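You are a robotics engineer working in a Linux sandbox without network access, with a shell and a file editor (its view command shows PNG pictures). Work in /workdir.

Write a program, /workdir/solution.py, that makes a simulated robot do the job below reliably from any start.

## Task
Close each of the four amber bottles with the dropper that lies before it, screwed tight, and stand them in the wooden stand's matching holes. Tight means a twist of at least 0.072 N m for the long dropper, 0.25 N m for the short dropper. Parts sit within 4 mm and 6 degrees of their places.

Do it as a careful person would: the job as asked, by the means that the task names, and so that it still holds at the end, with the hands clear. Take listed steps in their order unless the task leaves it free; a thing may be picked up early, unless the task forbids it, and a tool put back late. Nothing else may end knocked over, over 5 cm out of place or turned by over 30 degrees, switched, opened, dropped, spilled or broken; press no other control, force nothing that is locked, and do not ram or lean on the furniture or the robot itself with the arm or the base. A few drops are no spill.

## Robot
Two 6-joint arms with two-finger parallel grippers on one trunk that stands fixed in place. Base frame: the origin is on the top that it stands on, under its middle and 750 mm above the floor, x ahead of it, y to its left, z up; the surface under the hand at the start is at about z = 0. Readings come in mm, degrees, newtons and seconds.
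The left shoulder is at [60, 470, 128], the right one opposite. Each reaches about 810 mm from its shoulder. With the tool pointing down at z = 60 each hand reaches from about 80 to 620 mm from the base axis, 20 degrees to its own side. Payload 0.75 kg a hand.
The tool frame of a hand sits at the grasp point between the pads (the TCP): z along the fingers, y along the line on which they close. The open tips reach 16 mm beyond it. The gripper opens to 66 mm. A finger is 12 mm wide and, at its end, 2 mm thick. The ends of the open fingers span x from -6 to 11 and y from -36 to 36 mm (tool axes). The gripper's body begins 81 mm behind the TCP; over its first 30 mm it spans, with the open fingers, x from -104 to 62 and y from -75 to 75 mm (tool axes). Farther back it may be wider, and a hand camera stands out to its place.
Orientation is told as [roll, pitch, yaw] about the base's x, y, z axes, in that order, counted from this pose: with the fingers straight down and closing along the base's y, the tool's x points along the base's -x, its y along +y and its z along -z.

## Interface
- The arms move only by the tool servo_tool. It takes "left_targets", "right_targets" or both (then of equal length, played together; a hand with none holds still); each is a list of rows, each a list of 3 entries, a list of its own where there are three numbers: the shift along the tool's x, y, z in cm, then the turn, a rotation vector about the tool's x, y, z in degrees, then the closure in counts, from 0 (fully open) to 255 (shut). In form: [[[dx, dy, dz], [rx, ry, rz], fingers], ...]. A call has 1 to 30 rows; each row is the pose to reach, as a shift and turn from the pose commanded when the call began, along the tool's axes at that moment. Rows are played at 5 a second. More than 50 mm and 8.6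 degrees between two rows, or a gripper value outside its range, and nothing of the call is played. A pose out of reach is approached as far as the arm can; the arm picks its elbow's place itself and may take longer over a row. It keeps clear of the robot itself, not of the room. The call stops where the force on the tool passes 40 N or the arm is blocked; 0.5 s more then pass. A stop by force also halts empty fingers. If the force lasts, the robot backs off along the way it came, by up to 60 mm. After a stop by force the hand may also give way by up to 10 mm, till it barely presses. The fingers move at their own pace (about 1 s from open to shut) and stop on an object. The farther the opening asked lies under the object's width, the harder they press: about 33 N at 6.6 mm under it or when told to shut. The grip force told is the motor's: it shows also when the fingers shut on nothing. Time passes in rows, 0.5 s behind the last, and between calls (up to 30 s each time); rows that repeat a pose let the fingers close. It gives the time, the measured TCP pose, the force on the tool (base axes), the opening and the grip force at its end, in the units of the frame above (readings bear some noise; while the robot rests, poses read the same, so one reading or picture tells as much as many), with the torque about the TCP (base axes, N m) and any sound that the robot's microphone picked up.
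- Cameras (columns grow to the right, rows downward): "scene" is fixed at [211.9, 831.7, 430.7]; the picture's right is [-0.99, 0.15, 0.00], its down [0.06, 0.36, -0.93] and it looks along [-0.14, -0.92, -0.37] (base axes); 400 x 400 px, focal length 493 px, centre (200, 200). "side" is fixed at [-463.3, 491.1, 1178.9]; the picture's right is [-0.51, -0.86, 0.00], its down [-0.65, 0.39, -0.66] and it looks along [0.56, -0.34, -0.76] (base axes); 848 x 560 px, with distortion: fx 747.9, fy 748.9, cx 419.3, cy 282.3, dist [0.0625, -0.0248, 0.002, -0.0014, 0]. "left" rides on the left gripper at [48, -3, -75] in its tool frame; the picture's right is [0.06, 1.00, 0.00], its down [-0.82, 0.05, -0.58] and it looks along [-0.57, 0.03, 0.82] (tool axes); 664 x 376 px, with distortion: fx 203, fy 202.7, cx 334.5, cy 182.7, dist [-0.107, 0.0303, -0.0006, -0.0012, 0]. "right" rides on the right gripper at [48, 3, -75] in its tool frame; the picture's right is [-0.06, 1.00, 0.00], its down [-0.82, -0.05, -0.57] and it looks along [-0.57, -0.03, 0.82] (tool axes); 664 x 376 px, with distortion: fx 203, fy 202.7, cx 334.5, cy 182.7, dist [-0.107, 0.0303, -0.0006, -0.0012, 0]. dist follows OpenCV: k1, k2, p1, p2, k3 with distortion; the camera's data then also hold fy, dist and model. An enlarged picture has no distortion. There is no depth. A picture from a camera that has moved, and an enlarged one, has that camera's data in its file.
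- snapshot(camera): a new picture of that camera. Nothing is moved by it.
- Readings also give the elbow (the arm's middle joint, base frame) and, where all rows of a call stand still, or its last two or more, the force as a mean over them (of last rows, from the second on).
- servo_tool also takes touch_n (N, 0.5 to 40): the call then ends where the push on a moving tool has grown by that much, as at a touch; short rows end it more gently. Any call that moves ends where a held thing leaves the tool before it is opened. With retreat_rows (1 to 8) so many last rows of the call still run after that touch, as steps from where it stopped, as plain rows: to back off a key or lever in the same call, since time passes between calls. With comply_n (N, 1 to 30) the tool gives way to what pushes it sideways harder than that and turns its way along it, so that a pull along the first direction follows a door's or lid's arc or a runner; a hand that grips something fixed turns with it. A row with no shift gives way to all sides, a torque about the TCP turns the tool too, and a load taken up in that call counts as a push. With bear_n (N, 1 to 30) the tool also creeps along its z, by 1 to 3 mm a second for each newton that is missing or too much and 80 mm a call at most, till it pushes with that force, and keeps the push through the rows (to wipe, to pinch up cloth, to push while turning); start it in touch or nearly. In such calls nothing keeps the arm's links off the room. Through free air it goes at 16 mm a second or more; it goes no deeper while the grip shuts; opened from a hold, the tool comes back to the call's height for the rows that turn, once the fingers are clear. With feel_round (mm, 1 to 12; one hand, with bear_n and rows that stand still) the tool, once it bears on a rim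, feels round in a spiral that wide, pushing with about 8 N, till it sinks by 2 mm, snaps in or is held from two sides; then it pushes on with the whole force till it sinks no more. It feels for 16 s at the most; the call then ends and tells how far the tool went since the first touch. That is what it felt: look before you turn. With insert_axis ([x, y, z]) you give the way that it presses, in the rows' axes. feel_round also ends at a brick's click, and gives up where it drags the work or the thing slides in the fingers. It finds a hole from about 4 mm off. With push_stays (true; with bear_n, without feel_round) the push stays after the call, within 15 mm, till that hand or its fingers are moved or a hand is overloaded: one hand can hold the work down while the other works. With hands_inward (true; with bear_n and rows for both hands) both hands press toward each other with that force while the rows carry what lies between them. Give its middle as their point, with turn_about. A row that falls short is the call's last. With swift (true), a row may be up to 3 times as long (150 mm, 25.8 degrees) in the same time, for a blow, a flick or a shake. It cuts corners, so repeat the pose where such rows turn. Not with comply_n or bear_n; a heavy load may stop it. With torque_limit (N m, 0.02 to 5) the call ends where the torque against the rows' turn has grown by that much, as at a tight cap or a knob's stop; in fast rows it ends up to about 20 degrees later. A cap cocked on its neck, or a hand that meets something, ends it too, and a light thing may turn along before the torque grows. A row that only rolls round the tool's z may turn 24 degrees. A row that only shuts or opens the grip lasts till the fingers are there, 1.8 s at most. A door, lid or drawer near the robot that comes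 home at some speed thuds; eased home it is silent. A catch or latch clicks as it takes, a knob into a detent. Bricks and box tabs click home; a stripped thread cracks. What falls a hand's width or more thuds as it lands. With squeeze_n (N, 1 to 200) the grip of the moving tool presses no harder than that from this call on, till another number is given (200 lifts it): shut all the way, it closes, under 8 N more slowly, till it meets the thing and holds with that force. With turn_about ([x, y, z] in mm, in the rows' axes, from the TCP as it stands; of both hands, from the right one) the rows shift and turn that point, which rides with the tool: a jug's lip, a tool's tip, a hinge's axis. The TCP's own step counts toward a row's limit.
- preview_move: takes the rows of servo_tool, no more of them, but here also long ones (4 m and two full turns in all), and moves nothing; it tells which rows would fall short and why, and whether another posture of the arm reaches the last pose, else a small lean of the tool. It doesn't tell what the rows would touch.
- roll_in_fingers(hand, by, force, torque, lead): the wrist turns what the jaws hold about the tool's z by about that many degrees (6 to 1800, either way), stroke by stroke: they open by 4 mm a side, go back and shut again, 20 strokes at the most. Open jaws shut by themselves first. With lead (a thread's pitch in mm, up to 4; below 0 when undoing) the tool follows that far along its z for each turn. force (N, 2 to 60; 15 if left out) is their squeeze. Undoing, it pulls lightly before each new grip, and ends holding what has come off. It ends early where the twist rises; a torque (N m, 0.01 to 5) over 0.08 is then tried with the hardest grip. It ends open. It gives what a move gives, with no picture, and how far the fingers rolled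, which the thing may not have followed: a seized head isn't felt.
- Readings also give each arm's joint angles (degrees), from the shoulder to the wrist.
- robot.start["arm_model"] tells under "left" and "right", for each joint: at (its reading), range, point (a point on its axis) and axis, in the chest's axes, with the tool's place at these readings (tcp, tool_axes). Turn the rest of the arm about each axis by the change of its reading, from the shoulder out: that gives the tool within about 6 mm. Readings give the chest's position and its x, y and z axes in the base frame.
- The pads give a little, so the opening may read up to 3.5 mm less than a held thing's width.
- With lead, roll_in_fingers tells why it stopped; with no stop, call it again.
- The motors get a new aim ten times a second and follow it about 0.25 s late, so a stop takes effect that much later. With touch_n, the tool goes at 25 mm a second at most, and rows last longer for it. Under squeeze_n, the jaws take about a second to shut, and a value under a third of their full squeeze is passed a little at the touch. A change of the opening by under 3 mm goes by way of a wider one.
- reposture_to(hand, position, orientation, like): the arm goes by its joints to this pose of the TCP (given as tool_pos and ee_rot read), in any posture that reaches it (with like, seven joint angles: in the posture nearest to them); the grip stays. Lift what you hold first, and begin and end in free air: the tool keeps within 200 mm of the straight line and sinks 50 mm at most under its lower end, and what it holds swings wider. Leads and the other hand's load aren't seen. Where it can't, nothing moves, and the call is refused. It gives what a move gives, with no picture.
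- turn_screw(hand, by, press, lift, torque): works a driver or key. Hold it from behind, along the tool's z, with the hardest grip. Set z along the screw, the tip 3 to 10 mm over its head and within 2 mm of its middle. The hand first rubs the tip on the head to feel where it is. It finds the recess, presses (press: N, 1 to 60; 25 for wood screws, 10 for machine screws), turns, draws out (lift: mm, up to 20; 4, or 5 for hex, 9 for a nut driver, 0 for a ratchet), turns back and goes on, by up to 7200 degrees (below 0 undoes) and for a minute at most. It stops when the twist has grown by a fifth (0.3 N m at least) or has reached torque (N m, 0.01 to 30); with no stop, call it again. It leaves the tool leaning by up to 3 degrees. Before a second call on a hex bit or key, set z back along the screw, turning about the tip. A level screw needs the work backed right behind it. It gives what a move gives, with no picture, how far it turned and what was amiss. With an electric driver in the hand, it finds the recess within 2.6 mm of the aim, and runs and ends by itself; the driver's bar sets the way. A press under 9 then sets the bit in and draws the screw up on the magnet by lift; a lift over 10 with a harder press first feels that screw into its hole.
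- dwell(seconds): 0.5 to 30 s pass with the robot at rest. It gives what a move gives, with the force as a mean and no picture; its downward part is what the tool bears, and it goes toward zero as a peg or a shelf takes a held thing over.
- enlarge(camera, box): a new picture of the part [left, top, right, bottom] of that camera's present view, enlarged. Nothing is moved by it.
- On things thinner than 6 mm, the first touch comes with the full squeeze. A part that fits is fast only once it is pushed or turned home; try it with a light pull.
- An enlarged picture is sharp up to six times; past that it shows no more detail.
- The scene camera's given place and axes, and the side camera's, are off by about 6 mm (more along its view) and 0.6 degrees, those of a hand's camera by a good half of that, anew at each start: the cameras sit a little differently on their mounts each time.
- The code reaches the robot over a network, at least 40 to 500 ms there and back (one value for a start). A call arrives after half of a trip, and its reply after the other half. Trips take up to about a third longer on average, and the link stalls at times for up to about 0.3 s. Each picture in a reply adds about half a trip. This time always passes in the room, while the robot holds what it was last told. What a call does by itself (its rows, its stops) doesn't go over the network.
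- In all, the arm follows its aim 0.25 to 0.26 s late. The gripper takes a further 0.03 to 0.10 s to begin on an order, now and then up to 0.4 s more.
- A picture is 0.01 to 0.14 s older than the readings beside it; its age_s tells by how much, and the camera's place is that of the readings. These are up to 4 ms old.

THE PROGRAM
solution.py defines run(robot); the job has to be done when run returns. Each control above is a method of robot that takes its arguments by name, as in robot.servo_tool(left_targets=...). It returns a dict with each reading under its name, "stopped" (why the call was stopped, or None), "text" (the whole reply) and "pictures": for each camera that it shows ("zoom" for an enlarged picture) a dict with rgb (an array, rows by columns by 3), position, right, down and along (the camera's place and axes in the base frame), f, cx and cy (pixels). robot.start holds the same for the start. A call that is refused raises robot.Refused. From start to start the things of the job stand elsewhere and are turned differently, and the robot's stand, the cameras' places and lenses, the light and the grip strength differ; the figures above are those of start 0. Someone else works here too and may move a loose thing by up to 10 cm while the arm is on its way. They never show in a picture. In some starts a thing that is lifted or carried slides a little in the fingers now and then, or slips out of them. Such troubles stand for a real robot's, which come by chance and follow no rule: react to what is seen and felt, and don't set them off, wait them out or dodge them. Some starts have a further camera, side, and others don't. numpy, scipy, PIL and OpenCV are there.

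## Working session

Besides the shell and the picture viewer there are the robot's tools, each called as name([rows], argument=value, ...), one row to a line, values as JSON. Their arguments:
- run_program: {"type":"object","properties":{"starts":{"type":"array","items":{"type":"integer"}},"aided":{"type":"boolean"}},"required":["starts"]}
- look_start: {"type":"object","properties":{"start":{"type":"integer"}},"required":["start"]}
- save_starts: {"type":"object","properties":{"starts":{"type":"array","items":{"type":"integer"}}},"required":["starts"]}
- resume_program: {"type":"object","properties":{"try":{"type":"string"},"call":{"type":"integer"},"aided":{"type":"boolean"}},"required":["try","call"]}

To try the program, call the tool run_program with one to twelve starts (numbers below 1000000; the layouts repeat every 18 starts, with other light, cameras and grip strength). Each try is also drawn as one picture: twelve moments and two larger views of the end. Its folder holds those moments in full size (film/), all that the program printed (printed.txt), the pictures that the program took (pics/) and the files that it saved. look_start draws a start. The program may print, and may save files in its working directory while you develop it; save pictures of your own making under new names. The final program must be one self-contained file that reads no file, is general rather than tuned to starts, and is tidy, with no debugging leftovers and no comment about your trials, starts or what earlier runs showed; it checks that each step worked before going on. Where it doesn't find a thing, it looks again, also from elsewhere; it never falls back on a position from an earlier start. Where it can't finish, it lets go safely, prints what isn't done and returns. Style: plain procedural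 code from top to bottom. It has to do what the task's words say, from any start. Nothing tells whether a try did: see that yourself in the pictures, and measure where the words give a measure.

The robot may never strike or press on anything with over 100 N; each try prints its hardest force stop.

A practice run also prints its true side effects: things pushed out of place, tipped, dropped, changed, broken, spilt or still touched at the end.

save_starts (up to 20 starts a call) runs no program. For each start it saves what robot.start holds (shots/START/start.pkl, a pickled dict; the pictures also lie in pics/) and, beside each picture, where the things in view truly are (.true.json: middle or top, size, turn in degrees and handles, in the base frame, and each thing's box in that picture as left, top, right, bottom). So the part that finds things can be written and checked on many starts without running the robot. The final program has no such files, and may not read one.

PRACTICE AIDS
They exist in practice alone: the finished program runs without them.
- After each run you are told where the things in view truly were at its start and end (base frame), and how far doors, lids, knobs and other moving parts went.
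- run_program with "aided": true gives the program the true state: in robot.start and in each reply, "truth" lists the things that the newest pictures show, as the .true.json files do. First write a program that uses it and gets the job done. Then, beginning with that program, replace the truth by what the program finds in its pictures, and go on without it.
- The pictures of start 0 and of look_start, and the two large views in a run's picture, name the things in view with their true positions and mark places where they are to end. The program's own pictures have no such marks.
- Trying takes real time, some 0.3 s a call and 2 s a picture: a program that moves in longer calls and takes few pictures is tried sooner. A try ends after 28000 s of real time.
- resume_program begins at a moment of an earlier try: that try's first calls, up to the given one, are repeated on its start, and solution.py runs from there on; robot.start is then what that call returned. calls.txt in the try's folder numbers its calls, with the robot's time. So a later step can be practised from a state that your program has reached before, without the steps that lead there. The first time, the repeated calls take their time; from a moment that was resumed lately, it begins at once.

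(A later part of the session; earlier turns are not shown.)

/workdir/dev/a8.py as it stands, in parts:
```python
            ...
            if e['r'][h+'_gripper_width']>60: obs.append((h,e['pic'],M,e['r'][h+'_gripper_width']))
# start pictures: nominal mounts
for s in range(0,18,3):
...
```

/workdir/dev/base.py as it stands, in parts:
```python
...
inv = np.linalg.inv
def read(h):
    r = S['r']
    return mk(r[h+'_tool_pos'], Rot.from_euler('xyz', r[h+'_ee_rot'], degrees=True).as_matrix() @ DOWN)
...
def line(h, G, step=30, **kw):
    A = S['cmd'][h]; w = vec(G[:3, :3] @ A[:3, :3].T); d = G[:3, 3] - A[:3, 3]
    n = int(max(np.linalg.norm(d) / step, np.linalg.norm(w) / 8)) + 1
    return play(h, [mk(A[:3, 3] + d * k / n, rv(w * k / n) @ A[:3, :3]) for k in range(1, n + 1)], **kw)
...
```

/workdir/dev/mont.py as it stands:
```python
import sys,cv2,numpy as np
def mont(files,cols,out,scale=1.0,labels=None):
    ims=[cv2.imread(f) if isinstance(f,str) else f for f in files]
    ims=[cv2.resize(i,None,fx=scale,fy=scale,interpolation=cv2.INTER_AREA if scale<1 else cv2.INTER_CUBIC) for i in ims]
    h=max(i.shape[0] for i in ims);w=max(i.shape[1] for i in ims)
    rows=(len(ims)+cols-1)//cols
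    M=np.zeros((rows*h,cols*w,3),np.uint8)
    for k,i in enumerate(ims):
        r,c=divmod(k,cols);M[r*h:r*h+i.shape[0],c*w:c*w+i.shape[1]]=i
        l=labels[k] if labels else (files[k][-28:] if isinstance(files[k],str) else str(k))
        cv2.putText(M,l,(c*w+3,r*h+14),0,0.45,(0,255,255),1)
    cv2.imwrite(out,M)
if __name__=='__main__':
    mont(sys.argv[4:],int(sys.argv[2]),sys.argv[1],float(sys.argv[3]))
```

View /workdir/pics/m1.png

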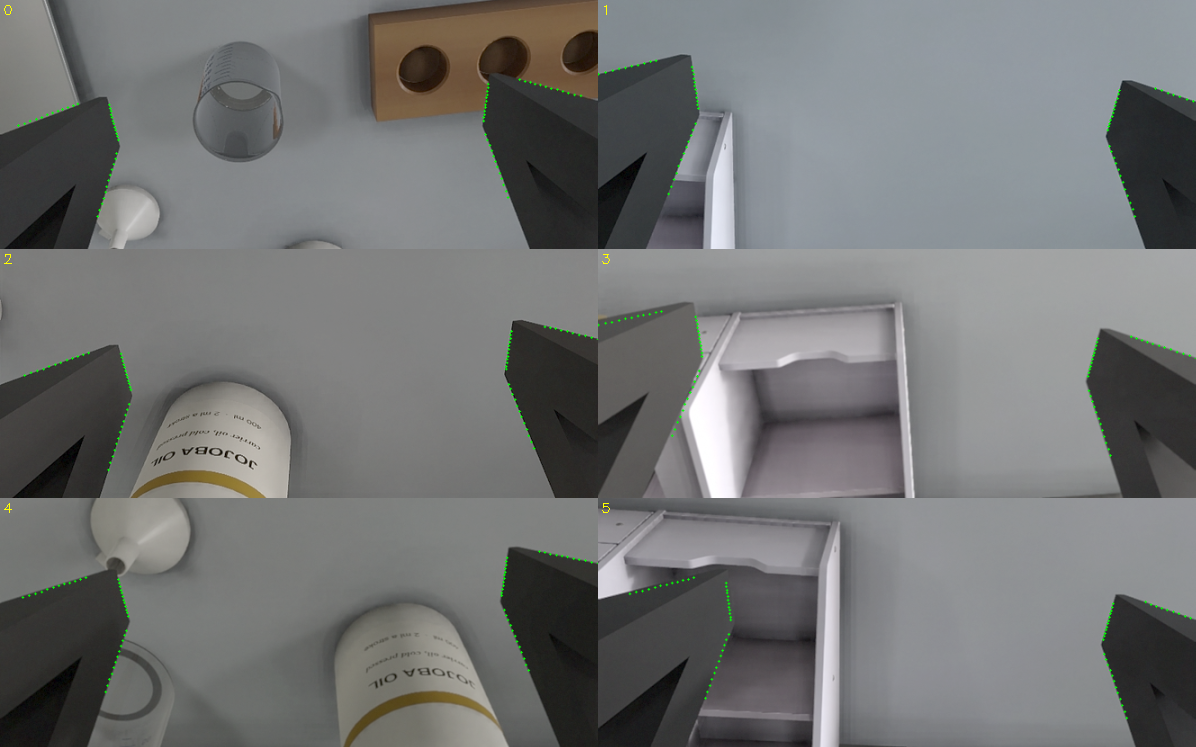

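```bash
cd /workdir; python3 - <<'E'
import pickle,numpy as np
for s in range(18):
    d=pickle.load(open(f'shots/{s}/start.pkl','rb')); m=d['arm_model']
    if s in(0,5):
        for h in('left','right'): print(h,m[h])
    print(s,d['chest position'],np.round(d['chest axes'],3).tolist(),m['left']['point'][1],m['right']['point'][1],m['left']['axis'][0])
E
```

```text
left {'at': [24.85, -14.2, 0.0, 89.91, -0.04, 105.07, 24.71], 'range': [[-175.0, 175.0], [-104.0, 70.0], [0.0, 0.0], [2.0, 178.0], [-175.0, 175.0], [-105.0, 126.0], [-175.0, 175.0]], 'point': [[60.0, 470.0, -48.0], [60.0, 470.0, 0.0], [60.0, 470.0, 0.0], [45.6, 476.7, 305.5], [221.5, 395.2, 354.8], [309.4, 354.5, 379.5], [308.2, 355.1, 274.7]], 'axis': [[0.0, 0.0, -1.0], [0.4203, 0.9074, 0.0], [0.0, 0.0, 0.0], [0.4203, 0.9074, 0.0], [-0.8794, 0.4073, -0.2467], [0.4201, 0.9075, 0.0007], [0.0122, -0.0065, 0.9999]], 'slides': [False, False, False, False, False, False, False], 'tcp': [307.1, 355.8, 179.8], 'tool_axes': [[-0.9999, 0.0014, 0.0115], [0.0015, 1.0, 0.0065], [-0.0114, 0.0065, -0.9999]]}
right {'at': [0.04, -3.78, 0.0, 99.13, -0.07, 85.51, 0.13], 'range': [[-175.0, 175.0], [-104.0, 70.0], [0.0, 0.0], [2.0, 178.0], [-175.0, 175.0], [-105.0, 126.0], [-175.0, 175.0]], 'point': [[60.0, -470.0, -48.0], [60.0, -470.0, 0.0], [60.0, -470.0, 0.0], [99.6, -470.0, 303.3], [298.8, -469.8, 284.7], [398.3, -469.8, 275.3], [396.8, -469.9, 170.6]], 'axis': [[0.0, 0.0, 1.0], [-0.0007, 1.0, 0.0], [0.0, 0.0, 0.0], [-0.0007, 1.0, 0.0], [0.9956, 0.0007, -0.0932], [-0.0008, 1.0, -0.0013], [-0.0149, -0.0013, -0.9999]], 'slides': [False, False, False, False, False, False, False], 'tcp': [395.4, -470.0, 75.6], 'tool_axes': [[-0.9999, 0.0023, 0.0141], [0.0023, 1.0, -0.0013], [-0.0141, -0.0013, -0.9999]]}
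0 [0.1, -0.0, 128.1] [[1.0, 0.0, 0.0], [0.0, 1.0, 0.0], [0.0, 0.0, 1.0]] [60.0, 470.0, 0.0] [60.0, -470.0, 0.0] [0.0, 0.0, -1.0]
1 [-0.2, -0.1, 128.1] [[1.0, -0.0, 0.0], [0.0, 1.0, 0.0], [0.0, 0.0, 1.0]] [60.0, 470.0, 0.0] [60.0, -470.0, 0.0] [0.0, 0.0, -1.0]
2 [0.0, -0.1, 128.1] [[1.0, -0.0, 0.0], [0.0, 1.0, 0.0], [0.0, 0.0, 1.0]] [60.0, 470.0, 0.0] [60.0, -470.0, 0.0] [0.0, 0.0, -1.0]
3 [0.0, 0.2, 128.0] [[1.0, -0.0, 0.0], [0.0, 1.0, 0.0], [0.0, 0.0, 1.0]] [60.0, 470.0, 0.0] [60.0, -470.0, 0.0] [0.0, 0.0, -1.0]
4 [-0.0, 0.2, 127.9] [[1.0, -0.0, 0.0], [0.0, 1.0, 0.0], [0.0, 0.0, 1.0]] [60.0, 470.0, 0.0] [60.0, -470.0, 0.0] [0.0, 0.0, -1.0]
left {'at': [35.99, -12.33, 0.0, 84.96, 0.14, 108.11, 35.85], 'range': [[-175.0, 175.0], [-104.0, 70.0], [0.0, 0.0], [2.0, 178.0], [-175.0, 175.0], [-105.0, 126.0], [-175.0, 175.0]], 'point': [[60.0, 470.0, -48.0], [60.0, 470.0, 0.0], [60.0, 470.0, 0.0], [55.2, 473.5, 305.8], [209.7, 361.3, 365.5], [286.9, 305.2, 395.4], [285.7, 305.8, 290.6]], 'axis': [[0.0, 0.0, -1.0], [0.5877, 0.8091, 0.0], [0.0, 0.0, 0.0], [0.5877, 0.8091, 0.0], [-0.7722, 0.5609, -0.2985], [0.5883, 0.8087, -0.0024], [0.0118, -0.0057, 0.9999]], 'slides': [False, False, False, False, False, False, False], 'tcp': [284.6, 306.3, 195.6], 'tool_axes': [[-0.9999, 0.0025, 0.0111], [0.0025, 1.0, 0.0057], [-0.011, 0.0057, -0.9999]]}
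right {'at': [55.88, 38.7, 0.0, 34.18, 0.05, 108.11, 55.91], 'range': [[-175.0, 175.0], [-104.0, 70.0], [0.0, 0.0], [2.0, 178.0], [-175.0, 175.0], [-105.0, 126.0], [-175.0, 175.0]], 'point': [[60.0, -470.0, -48.0], [60.0, -470.0, 0.0], [60.0, -470.0, 0.0], [191.3, -276.3, 196.9], [298.5, -118.0, 255.8], [352.1, -38.9, 285.3], [351.0, -40.4, 180.6]], 'axis': [[0.0, 0.0, 1.0], [-0.8278, 0.561, 0.0], [0.0, 0.0, 0.0], [-0.8278, 0.561, 0.0], [0.5361, 0.7911, 0.2945], [-0.828, 0.5608, 0.0009], [-0.0103, -0.0137, -0.9999]], 'slides': [False, False, False, False, False, False, False], 'tcp': [350.1, -41.7, 85.6], 'tool_axes': [[-1.0, 0.0013, 0.0095], [0.0011, 0.9999, -0.0137], [-0.0095, -0.0137, -0.9999]]}
5 [0.1, 0.0, 128.1] [[1.0, 0.0, 0.0], [0.0, 1.0, 0.0], [0.0, 0.0, 1.0]] [60.0, 470.0, 0.0] [60.0, -470.0, 0.0] [0.0, 0.0, -1.0]
6 [0.3, -0.1, 128.2] [[1.0, -0.0, 0.0], [0.0, 1.0, 0.0], [0.0, 0.0, 1.0]] [60.0, 470.0, 0.0] [60.0, -470.0, 0.0] [0.0, 0.0, -1.0]
7 [-0.1, -0.0, 127.9] [[1.0, 0.0, 0.0], [0.0, 1.0, 0.0], [0.0, 0.0, 1.0]] [60.0, 470.0, 0.0] [60.0, -470.0, 0.0] [0.0, 0.0, -1.0]
8 [-0.2, 0.0, 127.9] [[1.0, 0.0, 0.0], [0.0, 1.0, 0.0], [0.0, 0.0, 1.0]] [60.0, 470.0, 0.0] [60.0, -470.0, 0.0] [0.0, 0.0, -1.0]
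9 [0.1, 0.0, 128.1] [[1.0, 0.0, 0.0], [0.0, 1.0, 0.0], [0.0, 0.0, 1.0]] [60.0, 470.0, 0.0] [60.0, -470.0, 0.0] [0.0, 0.0, -1.0]
10 [0.0, -0.1, 128.0] [[1.0, -0.0, 0.0], [0.0, 1.0, 0.0], [0.0, 0.0, 1.0]] [60.0, 470.0, 0.0] [60.0, -470.0, 0.0] [0.0, 0.0, -1.0]
11 [0.1, 0.2, 128.0] [[1.0, 0.0, 0.0], [0.0, 1.0, 0.0], [0.0, 0.0, 1.0]] [60.0, 470.0, 0.0] [60.0, -470.0, 0.0] [0.0, 0.0, -1.0]
12 [-0.1, 0.1, 128.1] [[1.0, 0.0, 0.0], [0.0, 1.0, 0.0], [0.0, 0.0, 1.0]] [60.0, 470.0, 0.0] [60.0, -470.0, 0.0] [0.0, 0.0, -1.0]
13 [0.1, -0.1, 128.0] [[1.0, 0.0, 0.0], [0.0, 1.0, 0.0], [0.0, 0.0, 1.0]] [60.0, 470.0, 0.0] [60.0, -470.0, 0.0] [0.0, 0.0, -1.0]
14 [0.1, 0.0, 127.9] [[1.0, -0.0, 0.0], [0.0, 1.0, 0.0], [0.0, 0.0, 1.0]] [60.0, 470.0, 0.0] [60.0, -470.0, 0.0] [0.0, 0.0, -1.0]
15 [-0.1, -0.0, 128.1] [[1.0, 0.0, 0.0], [0.0, 1.0, 0.0], [0.0, 0.0, 1.0]] [60.0, 470.0, 0.0] [60.0, -470.0, 0.0] [0.0, 0.0, -1.0]
16 [-0.0, -0.0, 128.2] [[1.0, -0.0, 0.0], [0.0, 1.0, 0.0], [0.0, 0.0, 1.0]] [60.0, 470.0, 0.0] [60.0, -470.0, 0.0] [0.0, 0.0, -1.0]
17 [-0.0, -0.0, 128.0] [[1.0, -0.0, 0.0], [0.0, 1.0, 0.0], [0.0, 0.0, 1.0]] [60.0, 470.0, 0.0] [60.0, -470.0, 0.0] [0.0, 0.0, -1.0]
```

```bash
mkdir -p /workdir/src; cd /workdir; cat > src/p1.py <<'E'
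"""Closes four dropper bottles and stands them in their wooden stand.

Two hands cannot both reach a small bottle on the table, so each one is closed in the air: the
worker hand gives it to the holder hand, fetches the dropper, sets it in and screws it tight.
Poses are 4x4 matrices in the base frame; lengths are in mm and angles in degrees.
"""
from types import SimpleNamespace

import cv2
import numpy as np
from numpy.linalg import inv, norm
from scipy.ndimage import gaussian_filter1d, map_coordinates
from scipy.optimize import least_squares
from scipy.spatial.transform import Rotation

X, Y, Z = np.eye(3)
DOWN = np.diag([-1.0, 1.0, -1.0])

# The arm. Joints: waist, shoulder, elbow, forearm roll, wrist, hand roll.
UPPER_ARM, FOREARM, HAND = 305.9, 300.0, 199.7
LOWEST = np.array([-170, -85, 12, -168, 20, -170])
HIGHEST = np.array([170, 76, 150, 168, 122, 170])
SLACK = np.array([0.2, 0.6, 0.5, 0.25, 0.3, 0.25])  # how far friction keeps a joint behind its aim
OPEN, TIPS = 66.0, 16.0

world = SimpleNamespace()


class Trouble(Exception):
    """A step did not work."""


# ---------------------------------------------------------------- geometry

def turn(vector):
    return cv2.Rodrigues(np.radians(np.array(vector, float)))[0]


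def turn_of(axes):
    return Rotation.from_matrix(axes).as_rotvec(degrees=True)


def frame(place, axes=np.eye(3)):
    pose = np.eye(4)
    pose[:3, :3], pose[:3, 3] = axes, place
    return pose


def carry(pose, points):
    return np.asarray(points) @ pose[:3, :3].T + pose[:3, 3]


def raised(pose, height):
    return frame(height * Z) @ pose


def bearing(vector):
    return np.degrees(np.arctan2(vector[1], vector[0]))


def angle_between(a, b):
    return np.degrees(np.arctan2(norm(np.cross(a, b)), a @ b))


def pointing(azimuth, pitch=90, roll=0):
    """Tool axes that point along an azimuth, `pitch` below the horizontal."""
    return turn(azimuth * Z) @ turn((90 + pitch) * Y) @ turn(roll * Z)


def forward(arm, q):
    """The TCP's pose at joint angles q."""
    waist, forearm = turn(q[0] * Z), turn((q[1] + q[2]) * Y)
    wrist = arm.shoulder + waist @ (UPPER_ARM * turn(q[1] * Y)[:, 2] + FOREARM * forearm[:, 2])
    axes = waist @ forearm @ turn(q[3] * Z) @ turn(q[4] * Y) @ turn(q[5] * Z)
    return frame(wrist + HAND * axes[:, 2], axes)


def joints_for(arm, pose):
    """The joint angles of a pose, with the elbow up and the wrist bent forward."""
    wrist = pose[:3, 3] - HAND * pose[:3, 2] - arm.shoulder
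    cosine = (wrist @ wrist - UPPER_ARM ** 2 - FOREARM ** 2) / (2 * UPPER_ARM * FOREARM)
    elbow = np.arccos(np.clip(cosine, -1, 1))
    shoulder = (np.arctan2(norm(wrist[:2]), wrist[2])
                - np.arctan2(FOREARM * np.sin(elbow), UPPER_ARM + FOREARM * np.cos(elbow)))
    rest = (turn(bearing(wrist) * Z) @ turn(np.degrees(shoulder + elbow) * Y)).T @ pose[:3, :3]
    return np.array([bearing(wrist), np.degrees(shoulder), np.degrees(elbow), bearing(rest[:, 2]),
                     angle_between(rest[:, 2], Z), bearing([-rest[2, 0], rest[2, 1]])])


def within_reach(arm, pose, margin=0):
    q = joints_for(arm, pose) - arm.offset
    return bool(np.all((q > LOWEST + margin) & (q < HIGHEST - margin)))


# ---------------------------------------------------------------- moving

def note(reply):
    """Keeps the readings of a reply."""
    for arm in world.arms:
        axes = Rotation.from_euler('xyz', reply[arm.name + '_ee_rot'], degrees=True).as_matrix()
        arm.read = joints_for(arm, frame(reply[arm.name + '_tool_pos'], axes @ DOWN))
        arm.width = reply[arm.name + '_gripper_width']
    return reply


def tool(arm):
    """Where the TCP truly is: the readings, corrected by the calibration."""
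    return forward(arm, arm.read + arm.offset)


def steps_between(a, b, stride):
    shift, swivel = norm(b[:3, 3] - a[:3, 3]), norm(turn_of(a[:3, :3].T @ b[:3, :3]))
    return int(max(shift / stride, swivel / 7.5)) + 1


def play(arm, path, rest=2, **options):
    """Leads the arm through a list of joint angles, aiming each joint ahead by its slack."""
    while path:
        q, side = arm.read, arm.side
        aim = q + SLACK * side
        back, rows = inv(forward(arm, aim)), []
        while path and len(rows) < 22:
            goal, path = path[0] - arm.offset, path[1:]
            side = np.clip(side + (goal - q) / 0.04, -1, 1)
            q, last, aim = goal, aim, goal + SLACK * side
            count = steps_between(forward(arm, last), forward(arm, aim), 45)
            for between in np.linspace(last, aim, count + 1)[1:]:
                step = back @ forward(arm, between)
                rows.append([(step[:3, 3] / 10).tolist(), turn_of(step[:3, :3]).tolist(), arm.grip])
        rows += rows[-1:] * (0 if path else rest)
        reply = note(world.robot.servo_tool(**{arm.name + '_targets': rows}, **options))
        arm.side = side
        if reply['stopped']:
            arm.side = np.zeros(6)
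            return False
    return True


def glide(arm, pose, stride=30, **options):
    """Moves the TCP along a straight line. False if the move was stopped."""
    start = tool(arm)
    shift, swivel = pose[:3, 3] - start[:3, 3], turn_of(pose[:3, :3] @ start[:3, :3].T)
    parts = np.linspace(0, 1, steps_between(start, pose, stride) + 1)[1:]
    poses = [frame(start[:3, 3] + part * shift, turn(part * swivel) @ start[:3, :3]) for part in parts]
    return play(arm, [joints_for(arm, between) for between in poses], **options)


def joint_path(arm, start, end):
    count = 1
    while True:
        path = list(np.linspace(start, end, count + 1))
        poses = [forward(arm, q) for q in path]
        if all(steps_between(a, b, 36) == 1 for a, b in zip(poses, poses[1:])):
            return path[1:]
        count += 1 + count // 8


def swing(arm, *poses):
    """Moves through free air joint by joint, by way of the given poses."""
    stops = [arm.read + arm.offset] + [joints_for(arm, pose) for pose in poses]
    play(arm, [q for a, b in zip(stops, stops[1:]) for q in joint_path(arm, a, b)])
    if norm(tool(arm)[:3, 3] - poses[-1][:3, 3]) > 20:
        raise Trouble(f'the {arm.name} arm was held up on its way')


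def settle(arm, pose, tolerance=0.8):
    """Works off what friction has left of a move in free air."""
    for _ in range(5):
        error = inv(tool(arm)) @ pose
        if norm(error[:3, 3]) < tolerance and norm(turn_of(error[:3, :3])) < 0.6 * tolerance:
            return
        glide(arm, pose)


def fingers(arm, opening, squeeze=200):
    """Sets the fingers' opening; 0 shuts them on what is between them."""
    arm.grip = int(round(255 * (1 - opening / OPEN)))
    rows = [[[0, 0, 0], [0, 0, 0], arm.grip]] * 2
    note(world.robot.servo_tool(**{arm.name + '_targets': rows}, squeeze_n=squeeze))
E
cat > dev/sim_views.py <<'E'
import pickle,sys
exec(open('/workdir/src/p1.py').read())
L=pickle.load(open('dev/layouts.pkl','rb'))
def mkarm(s): return SimpleNamespace(shoulder=np.array([60,470.*s,128]),offset=np.zeros(6),s=s,mount=frame([48,-3*s,-75],Rotation.from_matrix(np.array([[.06*s,1,0],[-.82,.05*s,-.575],[-.57,.03*s,.82]]).T).as_matrix()))
A={1:mkarm(1),-1:mkarm(-1)}
d=pickle.load(open('shots/5/start.pkl','rb'))
for h,s in(('left',1),('right',-1)):
    T=frame(d[h+'_tool_pos'],Rotation.from_euler('xyz',d[h+'_ee_rot'],degrees=True).as_matrix()@DOWN); q=joints_for(A[s],T); print(q.round(1),d[h+'_joint angles'],abs(forward(A[s],q)-T).max())
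HULL=np.array([[0,y,16] for y in(-36,36)]+[[x,y,-85] for x in(-25,25) for y in(-78,78)]+[[62,0,-65],[-104,0,-105],[-104,0,-145],[0,0,-200]],float)
def safe(T):
    P=carry(T,HULL); return P[:,2].min()>150 and not np.any((P[:,0]>365)&(P[:,2]<330)) and np.hypot(P[:,0]+30,P[:,1]).min()>150 and P[:,0].min()>40
def vpose(v,s): return frame([v[0],v[1]*s,v[2]],pointing(v[3]*s,v[4],v[5]*s))
LM={k:np.array([t['centre'] for t in L[k] if 'dropper' in t['name']]) for k in L if k%2==0}
def cam(a,q,x): return forward(a,q+x[:6])@a.mount@frame(x[6:9],turn(x[9:12]))
def info(v):
    out={}
    for s in(1,-1):
        a=A[s]; q=joints_for(a,vpose(v,s)); C=[inv(cam(a,q,dx)) for dx in np.vstack([np.zeros(12),np.eye(12)*.01])]
        for k,P in LM.items():
            H=out.setdefault(k,np.zeros((48,48)))
            for i,p in enumerate(P[:8]):
                c=carry(C[0],p)
                if c[2]<50 or norm(c)>600: continue
                u=c[:2]/c[2]*203
                if not(abs(u[0])<225 and -175<u[1]<60 and (u[1]<-45+max(0,abs(u[0])-90)*.25 or abs(u[0])<50)): continue
                f=lambda c:c[:2]/c[2]
                Jm=np.zeros((2,48)); o=0 if s==1 else 12
                Jm[:,o:o+12]=np.array([(f(carry(Ci,p))-f(c))/.01 for Ci in C[1:]]).T
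                Jm[:,24+3*i:27+3*i]=np.array([(f(carry(C[0],p+e*.01))-f(c))/.01 for e in np.eye(3)]).T
                Jm*=norm(c)/(1.0+norm(c)/400); H+=Jm.T@Jm
    return out
prior=np.diag(1/np.r_[[1.5,1.2,1,3,2,4,.7,.7,.7,.4,.4,.4]*2,[300,300,2]*8]**2)
KEY=[(250,150,60,0,90,0),(250,50,200,-60,90,0),(250,-50,160,-92,0,0),(250,50,220,-45,0,180),(370,300,80,0,90,0)]
G=[]
for s in(1,-1):
    for v in KEY:
        a=A[s]; q=joints_for(a,vpose(v,s)); T=forward(a,q); g=np.zeros((6,48)); o=0 if s==1 else 12
        for j in range(6):
            U=forward(a,q+np.eye(6)[j]*.01); g[:,o+j]=np.r_[U[:3,3]-T[:3,3],4*turn_of(U[:3,:3]@T[:3,:3].T)]/.01
        G.append(g)
        if s==1: print(v,q.round())
G=np.vstack(G)
def cost(Hs): return np.mean([np.einsum('ij,jk,ik',G,inv(prior+H),G)/len(G) for H in Hs.values()])**.5
rng=np.random.default_rng(0); cand=[]
while len(cand)<500:
    v=(rng.integers(14,34)*10,rng.integers(-2,42)*10,rng.integers(18,31)*10,rng.integers(-18,18)*10,rng.choice([90,90,75,60,45,30]),rng.choice([0,0,0,180]))
    T=vpose(v,1)
    if within_reach(A[1],T,10) and safe(T): cand.append((v,info(v)))
H={k:np.zeros((48,48)) for k in LM}
for n in range(9):
    c,v,I=min(((cost({k:H[k]+I[k] for k in H}),v,I) for v,I in cand),key=lambda t:t[0]); H={k:H[k]+I[k] for k in H}
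    print(round(c,2),[int(x) for x in v],joints_for(A[1],vpose(v,1)).round())
E
python3 dev/sim_views.py
```

```text
[-3.60e+01 -1.20e+00  7.38e+01 -1.00e-01  1.08e+02 -3.60e+01] [36.0, -12.3, 0.0, 85.0, 0.1, 108.1, 35.8] 5.684341886080802e-14
[ 55.9  49.8  23.1  -0.  108.   56. ] [55.9, 38.7, 0.0, 34.2, 0.1, 108.1, 55.9] 1.8474111129762605e-13
(250, 150, 60, 0, 90, 0) [-59.  22.  99.   0.  59. -59.]
(250, 50, 200, -60, 90, 0) [-66.  32.  56.   0.  92.  -6.]
(250, -50, 160, -92, 0, 0) [ -58.   34.  103. -138.   56.  153.]
(250, 50, 220, -45, 0, 180) [-80.  12. 121. 134.  54.  31.]
(370, 300, 80, 0, 90, 0) [-29.  17. 101.   0.  62. -29.]
8.31 [240, 250, 200, -120, 45, 0] [-21.  -3. 111. -45.  83. 109.]
3.81 [290, 30, 250, -180, 90, 0] [-62.  45.  25.  -0. 110. 118.]
2.1 [160, 260, 250, 20, 90, 180] [-65. -13.  98.   0.  94.  95.]
1.64 [220, 360, 220, -60, 30, 180] [ 28. -45. 140. -60.  86. -87.]
1.32 [190, 50, 280, 0, 75, 0] [-79.  26.  50.  15. 100. -76.]
1.12 [190, 160, 210, -120, 30, 180] [-37.  -1. 115. -64.  73. -71.]
1.03 [140, 110, 200, -90, 45, 0] [-70. -10. 117. -27.  33.  38.]
0.98 [250, 30, 230, -140, 60, 0] [-55.  32.  55. -30.  90.  85.]
0.93 [170, 160, 230, -20, 60, 0] [-87.  -4. 100.  29.  73. -72.]
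```

```bash
cd /workdir; cat > src/p2.py <<'E'


# ---------------------------------------------------------------- shapes

def bottle_outline(radius, height, heel, shoulder_height, shoulder_width):
    """Radius over height of a dropper bottle, from its foot to its lip."""
    arc = np.radians(np.linspace(0, 90, 5))
    foot = np.c_[radius - heel + heel * np.sin(arc), heel - heel * np.cos(arc)]
    shoulder = np.c_[radius - shoulder_width + shoulder_width * np.cos(arc),
                     height - 18.5 - shoulder_height + shoulder_height * np.sin(arc)]
    neck = np.array([[9.8, -16.5], [9.8, -14.5], [8.2, -13.5], [8.2, -0.6], [7.6, 0], [0, 0]])
    return np.vstack([[0, 0], foot, shoulder, neck + [0, height]])


# A shape's z is its axis. A bottle starts at its foot, a dropper's cap at the collar's open end.
SHAPES = {
    'large': bottle_outline(21, 111, 3, 12, 12.5),
    'slim': bottle_outline(12.4, 58, 2.5, 4.5, 4),
    'squat': bottle_outline(14, 56.5, 2.5, 6, 5.5),
    'cap': np.array([[0, 0], [9.9, 0], [10.4, 0.7], [10.4, 16.5], [9.6, 17.6], [7.8, 17.7], [7.6, 19.5],
                     [5.3, 20.3], [5.3, 27], [6.2, 34], [6.2, 37.5], [5.3, 40], [3, 41.3], [0, 41.6]]),
}
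BOTTLES = ('large', 'slim', 'squat')


def height_of(kind):
    return SHAPES[kind][-1, 1]


def radius_of(kind):
    return SHAPES[kind][:, 0].max()


def contour(kind, eye):
    """Points and normals of a shape's outer contour as seen from `eye`, all in the shape's frame."""
    r, z = SHAPES[kind].T
    length = np.hypot(np.diff(r), np.diff(z))
    out, up = np.diff(z) / length, -np.diff(r) / length
    away, rows = norm(eye[:2]) + 1e-6, []
    for i in range(len(length)):
        cosine = (out[i] * r[i] - up[i] * (eye[2] - z[i])) / (out[i] * away + 1e-9)
        if abs(cosine) < 1:
            count = int(length[i]) + 1
            for part in (np.arange(count) + 0.5) / count:
                rows += [[r[i] + part * (r[i + 1] - r[i]), z[i] + part * (z[i + 1] - z[i]),
                          sign * np.arccos(cosine), out[i], up[i]] for sign in (-1, 1)]
        if i and out[i - 1] * up[i] > up[i - 1] * out[i]:
            for angle in np.linspace(-np.pi, np.pi, int(6.3 * r[i]) + 4, endpoint=False):
                a, b = (out[k] * (away * np.cos(angle) - r[i]) + up[k] * (eye[2] - z[i]) for k in (i - 1, i))
                if a * b < 0:
                    part = a / (a - b)
                    rows.append([r[i], z[i], angle, out[i - 1] + part * (out[i] - out[i - 1]),
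                                 up[i - 1] + part * (up[i] - up[i - 1])])
    radius, height, angle, outward, upward = np.array(rows).T
    angle = angle + np.arctan2(eye[1], eye[0])
    points = np.c_[radius * np.cos(angle), radius * np.sin(angle), height]
    normals = unit(np.c_[outward * np.cos(angle), outward * np.sin(angle), upward])
    rays = ((points + 0.3 * normals)[:, None]
            + unit(points - eye)[:, None] * np.linspace(-z[-1], z[-1], 161)[:, None])
    free = np.all(norm(rays[..., :2], axis=2) >= np.interp(rays[..., 2], z, r, 0, 0), axis=1)
    return points[free], normals[free]


# ---------------------------------------------------------------- pictures

WIDE = [70, 0, 594, 296]
FINGERTIPS = [240, 95, 430, 200]


def camera_frame(picture):
    axes = np.array([picture['right'], picture['down'], picture['along']]).T
    return frame(picture['position'], Rotation.from_matrix(axes).as_matrix())


def look(arm, box):
    """An enlarged picture from a hand's camera, with its brightness and its amber tint."""
    picture = world.robot.enlarge(camera=arm.name, box=[float(edge) for edge in box])['pictures']['zoom']
    arm.read = joints_for(arm, camera_frame(picture) @ inv(arm.told_mount))
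    rgb = cv2.GaussianBlur(picture['rgb'].astype(np.float32), (0, 0), 0.7)
    total = rgb.sum(axis=2) + 30
    return SimpleNamespace(arm=arm, read=arm.read, pose=tool(arm) @ arm.mount, f=picture['f'],
                           centre=np.array([picture['cx'], picture['cy']]) - 0.5, bright=rgb.mean(axis=2),
                           amber=(rgb[..., 0] - rgb[..., 2]) / total, red=(rgb[..., 0] - rgb[..., 1]) / total)


def look_at(arm, points, margin):
    """A picture enlarged so that it just holds the points and `margin` mm round them."""
    local = carry(inv(tool(arm) @ arm.mount), points)
    local = np.vstack([local + margin * way for way in (X, -X, Y, -Y)])
    local[:, 2] = np.maximum(local[:, 2], 0.4 * norm(local[:, :2], axis=1))
    spots = cv2.projectPoints(local, np.zeros(3), np.zeros(3), arm.lens, arm.distortion)[0][:, 0]
    half = np.maximum(np.ptp(spots, axis=0) / 2, 32)
    middle = np.clip((spots.min(axis=0) + spots.max(axis=0)) / 2, 0, arm.size)
    return look(arm, np.r_[np.maximum(middle - half, 0), np.minimum(middle + half, arm.size)])


def pixels(view, points):
    local = carry(inv(view.pose), points)
    return local[..., :2] / np.maximum(local[..., 2:], 1) * view.f + view.centre


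def on_level(view, spot, height):
    """The point at a given height that a pixel shows."""
    ray = view.pose[:3, :3] @ np.r_[(spot - view.centre) / view.f, 1]
    return view.pose[:3, 3] + ray * (height - view.pose[2, 3]) / min(ray[2], -1e-6)


def sample(image, spots):
    return map_coordinates(image, [spots[..., 1], spots[..., 0]], order=1, mode='nearest')


def in_picture(view, spots, border=3):
    return np.all((spots > border) & (spots < np.array(view.bright.shape[::-1]) - 1 - border), axis=-1)


def cover(view, kind):
    """How much each pixel looks like a cap or like a bottle: about 1 on it and 0 beside it."""
    if kind == 'cap':
        return np.clip(1.25 - view.bright / (0.6 * view.arm.table_bright), 0, 1)
    return np.clip((view.amber - view.arm.table_amber) / 0.13, 0, 1)


def find_edges(image, spots, normals, reach):
    """How far along each normal the image falls most clearly, and by how much."""
    steps = np.arange(-reach - 4, reach + 4.1, 0.5)
    values = sample(image, spots[:, None] + normals[:, None] * steps[:, None])
    fall, steps = values[:, :-14] - values[:, 14:], steps[7:-7]
    slope = np.maximum(-np.gradient(values, axis=1)[:, 7:-7], 0)
    merit = fall * np.sqrt(gaussian_filter1d(slope, 1.5, axis=1)) * np.exp(-0.2 * (steps / reach) ** 2)
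    best = merit.argmax(axis=1)
    weights = slope ** 2 * (np.abs(steps - steps[best][:, None]) <= 2) + 1e-12
    return (weights * steps).sum(axis=1) / weights.sum(axis=1), fall[np.arange(len(best)), best]


def robust_fit(misses, spread, start, scale):
    """The parameters that make `misses` small, ignoring outliers; `spread` is their prior about 0."""
    x = np.array(start, float)
    for width in (4, 4, 2, 2, 2):
        miss = misses(x) / scale
        slopes = np.array([misses(x + step) / scale - miss for step in 0.01 * np.eye(len(x))]).T / 0.01
        weighted = slopes.T / (1 + (miss / width) ** 2) / 9
        x -= np.linalg.solve(weighted @ slopes + np.diag(spread ** -2.0), weighted @ miss + x / spread ** 2)
    return x


def silhouette(view, kind, pose, scale):
    angles = np.linspace(0, 2 * np.pi, 24, endpoint=False)
    rings = [pixels(view, carry(pose, np.c_[r * np.cos(angles), r * np.sin(angles), np.full(24, z)]))
             for r, z in SHAPES[kind]]
    mask = np.zeros(np.round(np.array(view.bright.shape) * scale).astype(int), np.float32)
    for a, b in zip(rings, rings[1:]):
        corners = np.clip(np.vstack([a, b]) * scale * 8, -1e5, 1e5).astype(np.int32)
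        cv2.fillConvexPoly(mask, cv2.convexHull(corners), 1.0, shift=3)
    return mask


def slide_onto(view, kind, pose, span):
    """The sideways shift, up to `span` mm, that lays a shape best over its likeness in the picture."""
    depth = carry(inv(view.pose) @ pose, height_of(kind) / 2 * Z)[2]
    pad = int(span * view.f / max(depth, 30) / 4) + 1
    image = cv2.resize(cover(view, kind), None, fx=0.25, fy=0.25, interpolation=cv2.INTER_AREA) - 0.5
    mask = silhouette(view, kind, pose, 0.25)
    scores = cv2.matchTemplate(np.pad(image.astype(np.float32), pad),
                               2 * mask - cv2.dilate(mask, np.ones((7, 7))), cv2.TM_CCORR)
    return view.pose[:3, :2] @ (np.array(cv2.minMaxLoc(scores)[3]) - pad) * 4 * depth / view.f


def fit_shape(view, kind, guess, spread, pivot=None, span=0):
    """Lays a shape's contour on the picture. Gives its pose and the share of the contour that fits.

    `spread` tells how far the guess may be off: along the shape's x, y and z at the height
    `pivot` on its axis, and in its tilt about x and y.
    """
    pivot = (height_of(kind) / 2 if pivot is None else pivot) * Z
    spread, image = np.r_[spread, 0.4], cover(view, kind)

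    def placed(x):
        return guess @ frame(pivot + x[:3], turn([x[3], x[4], 0])) @ frame(-pivot)

    x = np.zeros(6)
    if span:
        x[:3] = guess[:3, :3].T @ slide_onto(view, kind, guess, span)
    for reach in (24, 16, 10, 6, 4, 3):
        pose = placed(x)
        points, normals = contour(kind, (inv(pose) @ view.pose)[:3, 3])
        spots = pixels(view, carry(pose, points - x[5] * normals))
        ways = unit((normals @ pose[:3, :3].T @ view.pose[:3, :3])[:, :2])
        offsets, falls = find_edges(image, spots, ways, reach)
        edges = spots + ways * offsets[:, None]
        seen = (falls > 0.3) & in_picture(view, edges)
        if kind != 'cap':
            seen &= sample(view.bright, edges + 4 * ways) > 0.35 * view.arm.table_bright

        def misses(x):
            return ((pixels(view, carry(placed(x), points - x[5] * normals)) - edges) * ways).sum(axis=1)[seen]

        x = robust_fit(misses, spread, x, max(0.7, reach / 6))
    distance = norm(placed(x)[:3, 3] - view.pose[:3, 3])
    return placed(x), np.sum(np.abs(misses(x)) < max(1.5, 0.45 * view.f / distance)) / len(points)


def blobs(view):
    """Amber and black patches on the table that could be bottles or caps."""
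    found = []
    for family, kind, level, least, most in (('bottle', 'squat', 22, 350, 6000), ('cap', 'cap', 10, 220, 1000)):
        image = cover(view, kind)
        count, labels = cv2.connectedComponents((image > 0.5).astype(np.uint8))
        for label in range(1, count):
            rows, columns = np.nonzero(labels == label)
            spots = np.c_[columns, rows]
            place = on_level(view, spots.mean(axis=0), level)
            local = carry(inv(view.pose), place)
            area = len(rows) * local[2] ** 3 / norm(local) / view.f ** 2
            wooden = np.median(view.red[rows, columns]) - view.arm.table_red > 0.33 * np.median(
                view.amber[rows, columns] - view.arm.table_amber)
            if (len(rows) > 20 and least < area < most and norm(local) < 700 and in_picture(view, spots, 0).all()
                    and -30 < place[0] < 540 and -280 < place[1] < 640 and not (family == 'bottle' and wooden)):
                found.append(SimpleNamespace(family=family, view=view, spot=spots.mean(axis=0), place=place,
                                             area=area))
    return found


# ---------------------------------------------------------------- calibration

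def finger_edges(width):
    """Points on the fingertips' contour in the tool frame, and the contour's direction at each."""
    points, ways = [], []
    for side in (-1, 1):
        y = side * width / 2
        for a, b in (([4.65, y, TIPS], [-4.65, y, TIPS]), ([-4.65, y, TIPS], [-8.1, y, TIPS - 20]),
                     ([7.1, y + side * 11.3, TIPS - 14], [4.65, y + side * 3.8, TIPS])):
            points += list(np.linspace(a, b, 14)[1:-1])
            ways += [side * np.subtract(b, a)] * 12
    return np.array(points), np.array(ways)


def locate_camera(arm, views):
    """Finds where the camera sits on the hand from pictures of the open fingertips."""
    points, ways = finger_edges(arm.width)
    shift = np.zeros(3)
    for view in views:
        view.pose = arm.told_mount
    for reach in (30, 20, 10, 6, 4, 3):
        found = []
        for view in views:
            spots = pixels(view, points - shift)
            normals = unit(pixels(view, points - shift + 0.01 * ways) - spots) @ [[0, 1], [-1, 0]]
            offsets, _ = find_edges(-np.log(view.bright + 8), spots, normals, reach)
            found.append((view, spots + normals * offsets[:, None], normals))

        def misses(shift):
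            return np.concatenate([((pixels(view, points - shift) - edges) * normals).sum(axis=1)
                                   for view, edges, normals in found])

        shift = robust_fit(misses, np.full(3, 6.0), shift, max(0.5, reach / 8))
    if np.mean(np.abs(misses(shift)) < 1.5) < 0.5:
        raise Trouble(f'the {arm.name} camera does not show its fingertips clearly')
    arm.mount = arm.rough_mount = frame(shift) @ arm.told_mount


def match(found, marks):
    """Adds each patch to the mark that it shows, allowing for a common shift, or makes it a new mark."""
    def pairs(shift):
        near = sorted((norm((blob.place + shift - mark.place)[:2]), i, k) for i, blob in enumerate(found)
                      for k, mark in enumerate(marks) if blob.family == mark.family)
        chosen = {}
        for gap, i, k in near:
            if gap < 32 and i not in chosen and all(k != other for other, _ in chosen.values()):
                chosen[i] = k, gap
        return chosen

    shifts = [np.zeros(3)] + [mark.place - blob.place for blob in found for mark in marks
                              if blob.family == mark.family and norm((mark.place - blob.place)[:2]) < 90]
    best = pairs(max(shifts, key=lambda shift: sum(1 - gap / 50 for _, gap in pairs(shift).values())
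                     - norm(shift[:2]) / 100))
    for i, blob in enumerate(found):
        if i in best:
            marks[best[i][0]].blobs.append(blob)
        else:
            marks.append(SimpleNamespace(family=blob.family, place=blob.place, blobs=[blob]))


def adjust(marks):
    """Fits the joints' offsets, the cameras' mounts and the marks' places to all sightings."""
    spread = np.tile([1.5, 1.2, 1.2, 3, 2, 4, 0.6, 0.6, 0.6, 0.4, 0.4, 0.4], 2)
    views = list({id(blob.view): blob.view for mark in marks for blob in mark.blobs}.values())
    for mark in marks:
        mark.tall = mark.family == 'bottle' and np.median([blob.area for blob in mark.blobs]) > 1700
    levels = np.array([49 if mark.tall else 22 if mark.family == 'bottle' else 10 for mark in marks])

    def errors(x):
        for arm, part in zip(world.arms, x[:24].reshape(2, 12)):
            arm.fitted, arm.offset = part, part[:6]
            arm.mount = frame(part[6:9] + TIPS * Z, turn(part[9:])) @ frame(-TIPS * Z) @ arm.rough_mount
        for view in views:
            view.pose = forward(view.arm, view.read + view.arm.offset) @ view.arm.mount
        misses = []
        for mark, place in zip(marks, x[24:].reshape(-1, 3)):
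            mark.place = place
            for blob in mark.blobs:
                distance = norm(place - blob.view.pose[:3, 3])
                miss = (pixels(blob.view, place) - blob.spot) * distance / blob.view.f
                blob.miss = norm(miss)
                misses.append(miss / (1 + distance / 400) / (1 + (blob.miss / 6) ** 2) ** 0.25)
        return np.r_[np.ravel(misses), x[:24] / spread, (x[26::3] - levels) / 1.5]

    start = np.r_[world.arms[0].fitted, world.arms[1].fitted, np.ravel([mark.place for mark in marks])]
    errors(least_squares(errors, start, max_nfev=8).x)
E
python3 - <<'E'
import re
s=open('/workdir/src/p1.py').read()
s=s.replace('''def turn(vector):''','''def unit(vectors):
    return vectors / (norm(vectors, axis=-1, keepdims=True) + 1e-12)


def turn(vector):''')
open('/workdir/src/p1.py','w').write(s)
E
cat > dev/order_views.py <<'E'
exec(open('/workdir/dev/sim_views.py').read().split('rng=')[0])
import itertools
V=[(240,250,200,-120,45,0),(290,30,250,-175,90,0),(160,260,250,20,90,180),(220,330,230,-60,35,180),(190,50,280,0,75,0),(190,160,220,-120,30,180),(170,160,230,-20,60,0),(300,330,280,-20,90,0)]
P=(250,400,260,-20,90,0)
a=A[1]
def clear(u,v):
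    m=1e9
    for q in np.linspace(joints_for(a,vpose(u,1)),joints_for(a,vpose(v,1)),25):
        H=carry(forward(a,q),HULL); m=min(m,H[:,2].min()-125,np.maximum(385-H[:,0],H[:,2]-320).min(),np.hypot(H[:,0]+30,H[:,1]).min()-120,np.maximum(np.hypot(H[:,0]-60,H[:,1]-470)-110,H[:,2]-250).min())
    return m
N=V+[P]; C={(i,j):(clear(N[i],N[j]),len(joint_path(a,joints_for(a,vpose(N[i],1)),joints_for(a,vpose(N[j],1))))) for i in range(9) for j in range(9) if i!=j}
def sc(p):
    e=list(zip((8,)+p,p+(8,))); return sum(C[k][1] for k in e)-5*min(20,min(C[k][0] for k in e))
p=min(itertools.permutations(range(8)),key=sc); e=list(zip((8,)+p,p+(8,)))
for k in e: print(N[k[1]],np.round(C[k]))
H={k:np.zeros((48,48)) for k in LM}
for v in V:
    I=info(v); H={k:H[k]+I[k] for k in H}
print(cost(H))
for y in range(560,-240,-80):
    row=[]
    for x in range(40,500,60):
        n=0
        for s in(1,-1):
            for v in V:
                c=carry(inv(vpose(v,s)@A[s].mount),[x,y,20]); u=c[:2]/c[2]*203
                n+=c[2]>50 and norm(c)<700 and abs(u[0])<270 and -195<u[1]<100 and (u[1]<-45+max(0,abs(u[0])-90)*.25 or abs(u[0])<50)
        row.append(int(n))
    print(y,row)
E
python3 dev/order_views.py | tail -21
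```

```text
(370, 300, 80, 0, 90, 0) [-29.  17. 101.   0.  62. -29.]
(160, 260, 250, 20, 90, 180) [45. 19.]
(290, 30, 250, -175, 90, 0) [33. 10.]
(240, 250, 200, -120, 45, 0) [ 2. 12.]
(190, 160, 220, -120, 30, 180) [19. 25.]
(220, 330, 230, -60, 35, 180) [-22.  10.]
(190, 50, 280, 0, 75, 0) [-22.  22.]
(170, 160, 230, -20, 60, 0) [24.  5.]
(300, 330, 280, -20, 90, 0) [37.  8.]
(250, 400, 260, -20, 90, 0) [43.  3.]
1.0244912720202426
560 [1, 1, 0, 0, 1, 2, 2, 1]
480 [1, 1, 1, 0, 2, 2, 3, 1]
400 [2, 3, 3, 6, 5, 6, 4, 2]
320 [1, 2, 5, 8, 9, 8, 5, 4]
240 [5, 5, 5, 10, 10, 11, 7, 4]
160 [5, 6, 8, 13, 14, 11, 7, 6]
80 [6, 8, 11, 14, 15, 12, 8, 5]
0 [8, 8, 12, 14, 14, 12, 8, 6]
-80 [6, 8, 11, 14, 15, 12, 8, 5]
-160 [5, 6, 8, 13, 14, 11, 7, 6]
```

```bash
cd /workdir; sed -i 's/^V=.*/V=[(190,380,290,20,90,0),(160,260,250,20,90,180),(290,30,250,-175,90,0),(250,220,220,-120,45,0),(190,150,230,-120,30,180),(190,50,280,0,75,0),(170,160,230,-20,60,0),(260,280,280,70,90,0)]/' dev/order_views.py; python3 dev/order_views.py | tail -20
cat > dev/wrap.py <<'E'


# ======== DEV WRAPPER (not part of the final program) ========
import pickle as _pk, os as _os, json as _js, glob as _gl, time as _tm, traceback as _tb
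class _Proxy:
    def __init__(s, robot, old=None, upto=0, folder=None):
        s._r = robot; s.Refused = getattr(robot, 'Refused', Exception); s.log = []; s.old = old; s.upto = upto
        s.start = old[0][2] if old else robot.start
        s.log.append(('start', {}, s.start))
    def __getattr__(s, name):
        def call(**kw):
            n = len(s.log)
            if s.old and n <= s.upto:
                if s.old[n][0] != name: raise SystemExit(f'replay mismatch at {n}: {s.old[n][0]} vs {name}')
                s.log.append(s.old[n]); r = dict(s.old[n][2])
                if 'pictures' in r: r['pictures'] = {k: dict(p, rgb=cv2.imdecode(p['rgb'], 1)) for k, p in r['pictures'].items()}
                return r
            if s._r is None: raise SystemExit('end of replay')
            r = getattr(s._r, name)(**kw)
            c = {k: v for k, v in r.items() if k != 'pictures'}
            if r.get('pictures'): c['pictures'] = {k: dict(p, rgb=cv2.imencode('.png', p['rgb'])[1]) for k, p in r['pictures'].items()}
            s.log.append((name, kw, c))
            if name == 'servo_tool' and r['stopped']: dbg('STOP', r['stopped'])
            return r
        return call
_D = dict(file=None, t0=_tm.time())
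def dbg(*a):
    p = _D['proxy']; clock = next((e[2]['clock'] for e in p.log[::-1] if 'clock' in e[2]), 0)
    with np.printoptions(precision=1, suppress=True, linewidth=200):
        print(f'[{len(p.log)-1} {clock:.0f}s]', *[round(x, 2) if isinstance(x, float) else x for x in a], file=_D['file'], flush=True)
def truth(word):
    p = _D['proxy']
    for e in p.log[::-1]:
        if e[2].get('truth') is not None: return [t for t in e[2]['truth'] if word in t['name']]
    return []
_fit0 = fit_shape
def fit_shape(view, kind, guess, spread, pivot=None, span=0):
    pose, share = _fit0(view, kind, guess, spread, pivot, span)
    pts = contour(kind, (inv(pose) @ view.pose)[:3, 3])[0]
    _D.setdefault('fits', []).append((view.n, kind, pixels(view, carry(pose, pts)), share))
    return pose, share
_look0 = look
def look(arm, box):
    v = _look0(arm, box); v.n = len(_D['proxy'].log) - 1; return v
_run0 = run
def run(robot):
    old, upto = None, 0
    if _RESUME: old, upto = _pk.load(open(f'/workdir/runs/{_RESUME[0]}/log.pkl', 'rb')), _RESUME[1]
    _D['proxy'] = p = _Proxy(robot, old, upto); _D['file'] = open('dbg.txt', 'w') if robot else None
    try: _run0(p)
    except Exception: dbg(_tb.format_exc()); print(_tb.format_exc()[-600:])
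    finally:
        if robot: _pk.dump(p.log, open('log.pkl', 'wb')); _pk.dump(_D.get('fits', []), open('fits.pkl', 'wb')); dbg('real', _tm.time() - _D['t0'])
E
cat > dev/build.sh <<'E'
#!/bin/bash
# build.sh [extra.py] ; RESUME="('run',n)" for resume ; FINAL=1 for the clean program
cd /workdir
if [ -n "$FINAL" ]; then cat src/p[0-9].py | grep -v '^ *dbg(' > solution.py; else
{ cat src/p[0-9].py $1; echo "_RESUME = ${RESUME:-None}"; cat dev/wrap.py; } > solution.py; fi
python3 -m py_compile solution.py
E
chmod +x dev/build.sh
cat > dev/show.py <<'E'
# show.py RUN n1,n2,.. [cols] [scale]  -> pics/m1.png with fitted contours ; RUN:n also allowed
import sys,pickle,cv2,numpy as np,functools; sys.path.insert(0,'/workdir/dev')
from mont import mont
@functools.cache
def load(run): return pickle.load(open(f'/workdir/runs/{run}/log.pkl','rb')), pickle.load(open(f'/workdir/runs/{run}/fits.pkl','rb'))
def pic(run,n,fits=None):
    log,F=load(run); p=list(log[n][2]['pictures'].values())[0]
    im=np.ascontiguousarray((255*(cv2.imdecode(p['rgb'],1)[...,::-1]/255.)**.6).astype('uint8')); lab=f'{run[-7:]} {n} {log[n][1]["camera"]}'
    for m,k,uv,sh in (F if fits is None else fits):
        if m==n:
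            lab+=f' {k} {sh:.2f}'
            for u in uv[::2]: cv2.circle(im,tuple(np.clip(u+.5,-1e4,1e4).astype(int).tolist()),1,(0,255,0) if k!='cap' else (255,0,255),-1)
    return im,lab
if __name__=='__main__':
    run=sys.argv[1]; items=[]
    for t in sys.argv[2].split(','):
        if ':' in t: run,t=t.split(':')
        a,_,b=t.partition('-')
        items+=[pic(run,n) for n in range(int(a),min(int(b or a)+1,len(load(run)[0]))) if load(run)[0][n][2].get('pictures')]
    mont([i[0] for i in items],int(sys.argv[3]) if len(sys.argv)>3 else 3,'/workdir/pics/m1.png',float(sys.argv[4]) if len(sys.argv)>4 else .7,[i[1] for i in items])
E
cat > dev/replay.py <<'E'
# replay.py RUN [upto] : runs the built solution.py on a recorded log, offline
import sys,pickle
src=open('/workdir/solution.py').read(); G={'__name__':'sol'}; exec(compile(src,'solution.py','exec'),G)
n=len(pickle.load(open(f'/workdir/runs/{sys.argv[1]}/log.pkl','rb')))-1
G['_RESUME']=(sys.argv[1],int(sys.argv[2]) if len(sys.argv)>2 else n)
try: G['run'](None)
except SystemExit as e: print(e)
pickle.dump(G['_D'].get('fits',[]),open(f'/workdir/runs/{sys.argv[1]}/fits.pkl','wb'))
E
```

```text
(190, 380, 290, 20, 90, 0) [23.  6.]
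(190, 150, 230, -120, 30, 180) [24. 12.]
(260, 280, 280, 70, 90, 0) [45. 10.]
(190, 50, 280, 0, 75, 0) [32. 10.]
(170, 160, 230, -20, 60, 0) [24.  5.]
(290, 30, 250, -175, 90, 0) [30. 25.]
(160, 260, 250, 20, 90, 180) [33. 10.]
(250, 220, 220, -120, 45, 0) [29. 10.]
(250, 400, 260, -20, 90, 0) [29. 19.]
1.1704540004848472
560 [2, 2, 1, 0, 1, 2, 3, 2]
480 [2, 2, 2, 2, 3, 3, 4, 2]
400 [3, 5, 5, 6, 6, 7, 4, 4]
320 [2, 4, 6, 8, 9, 9, 5, 4]
240 [4, 4, 6, 9, 10, 10, 6, 3]
160 [4, 4, 7, 11, 10, 10, 7, 5]
80 [5, 6, 8, 12, 12, 10, 5, 4]
0 [6, 6, 8, 10, 10, 10, 8, 6]
-80 [5, 6, 8, 12, 12, 10, 5, 4]
-160 [4, 4, 7, 11, 10, 10, 7, 5]
```

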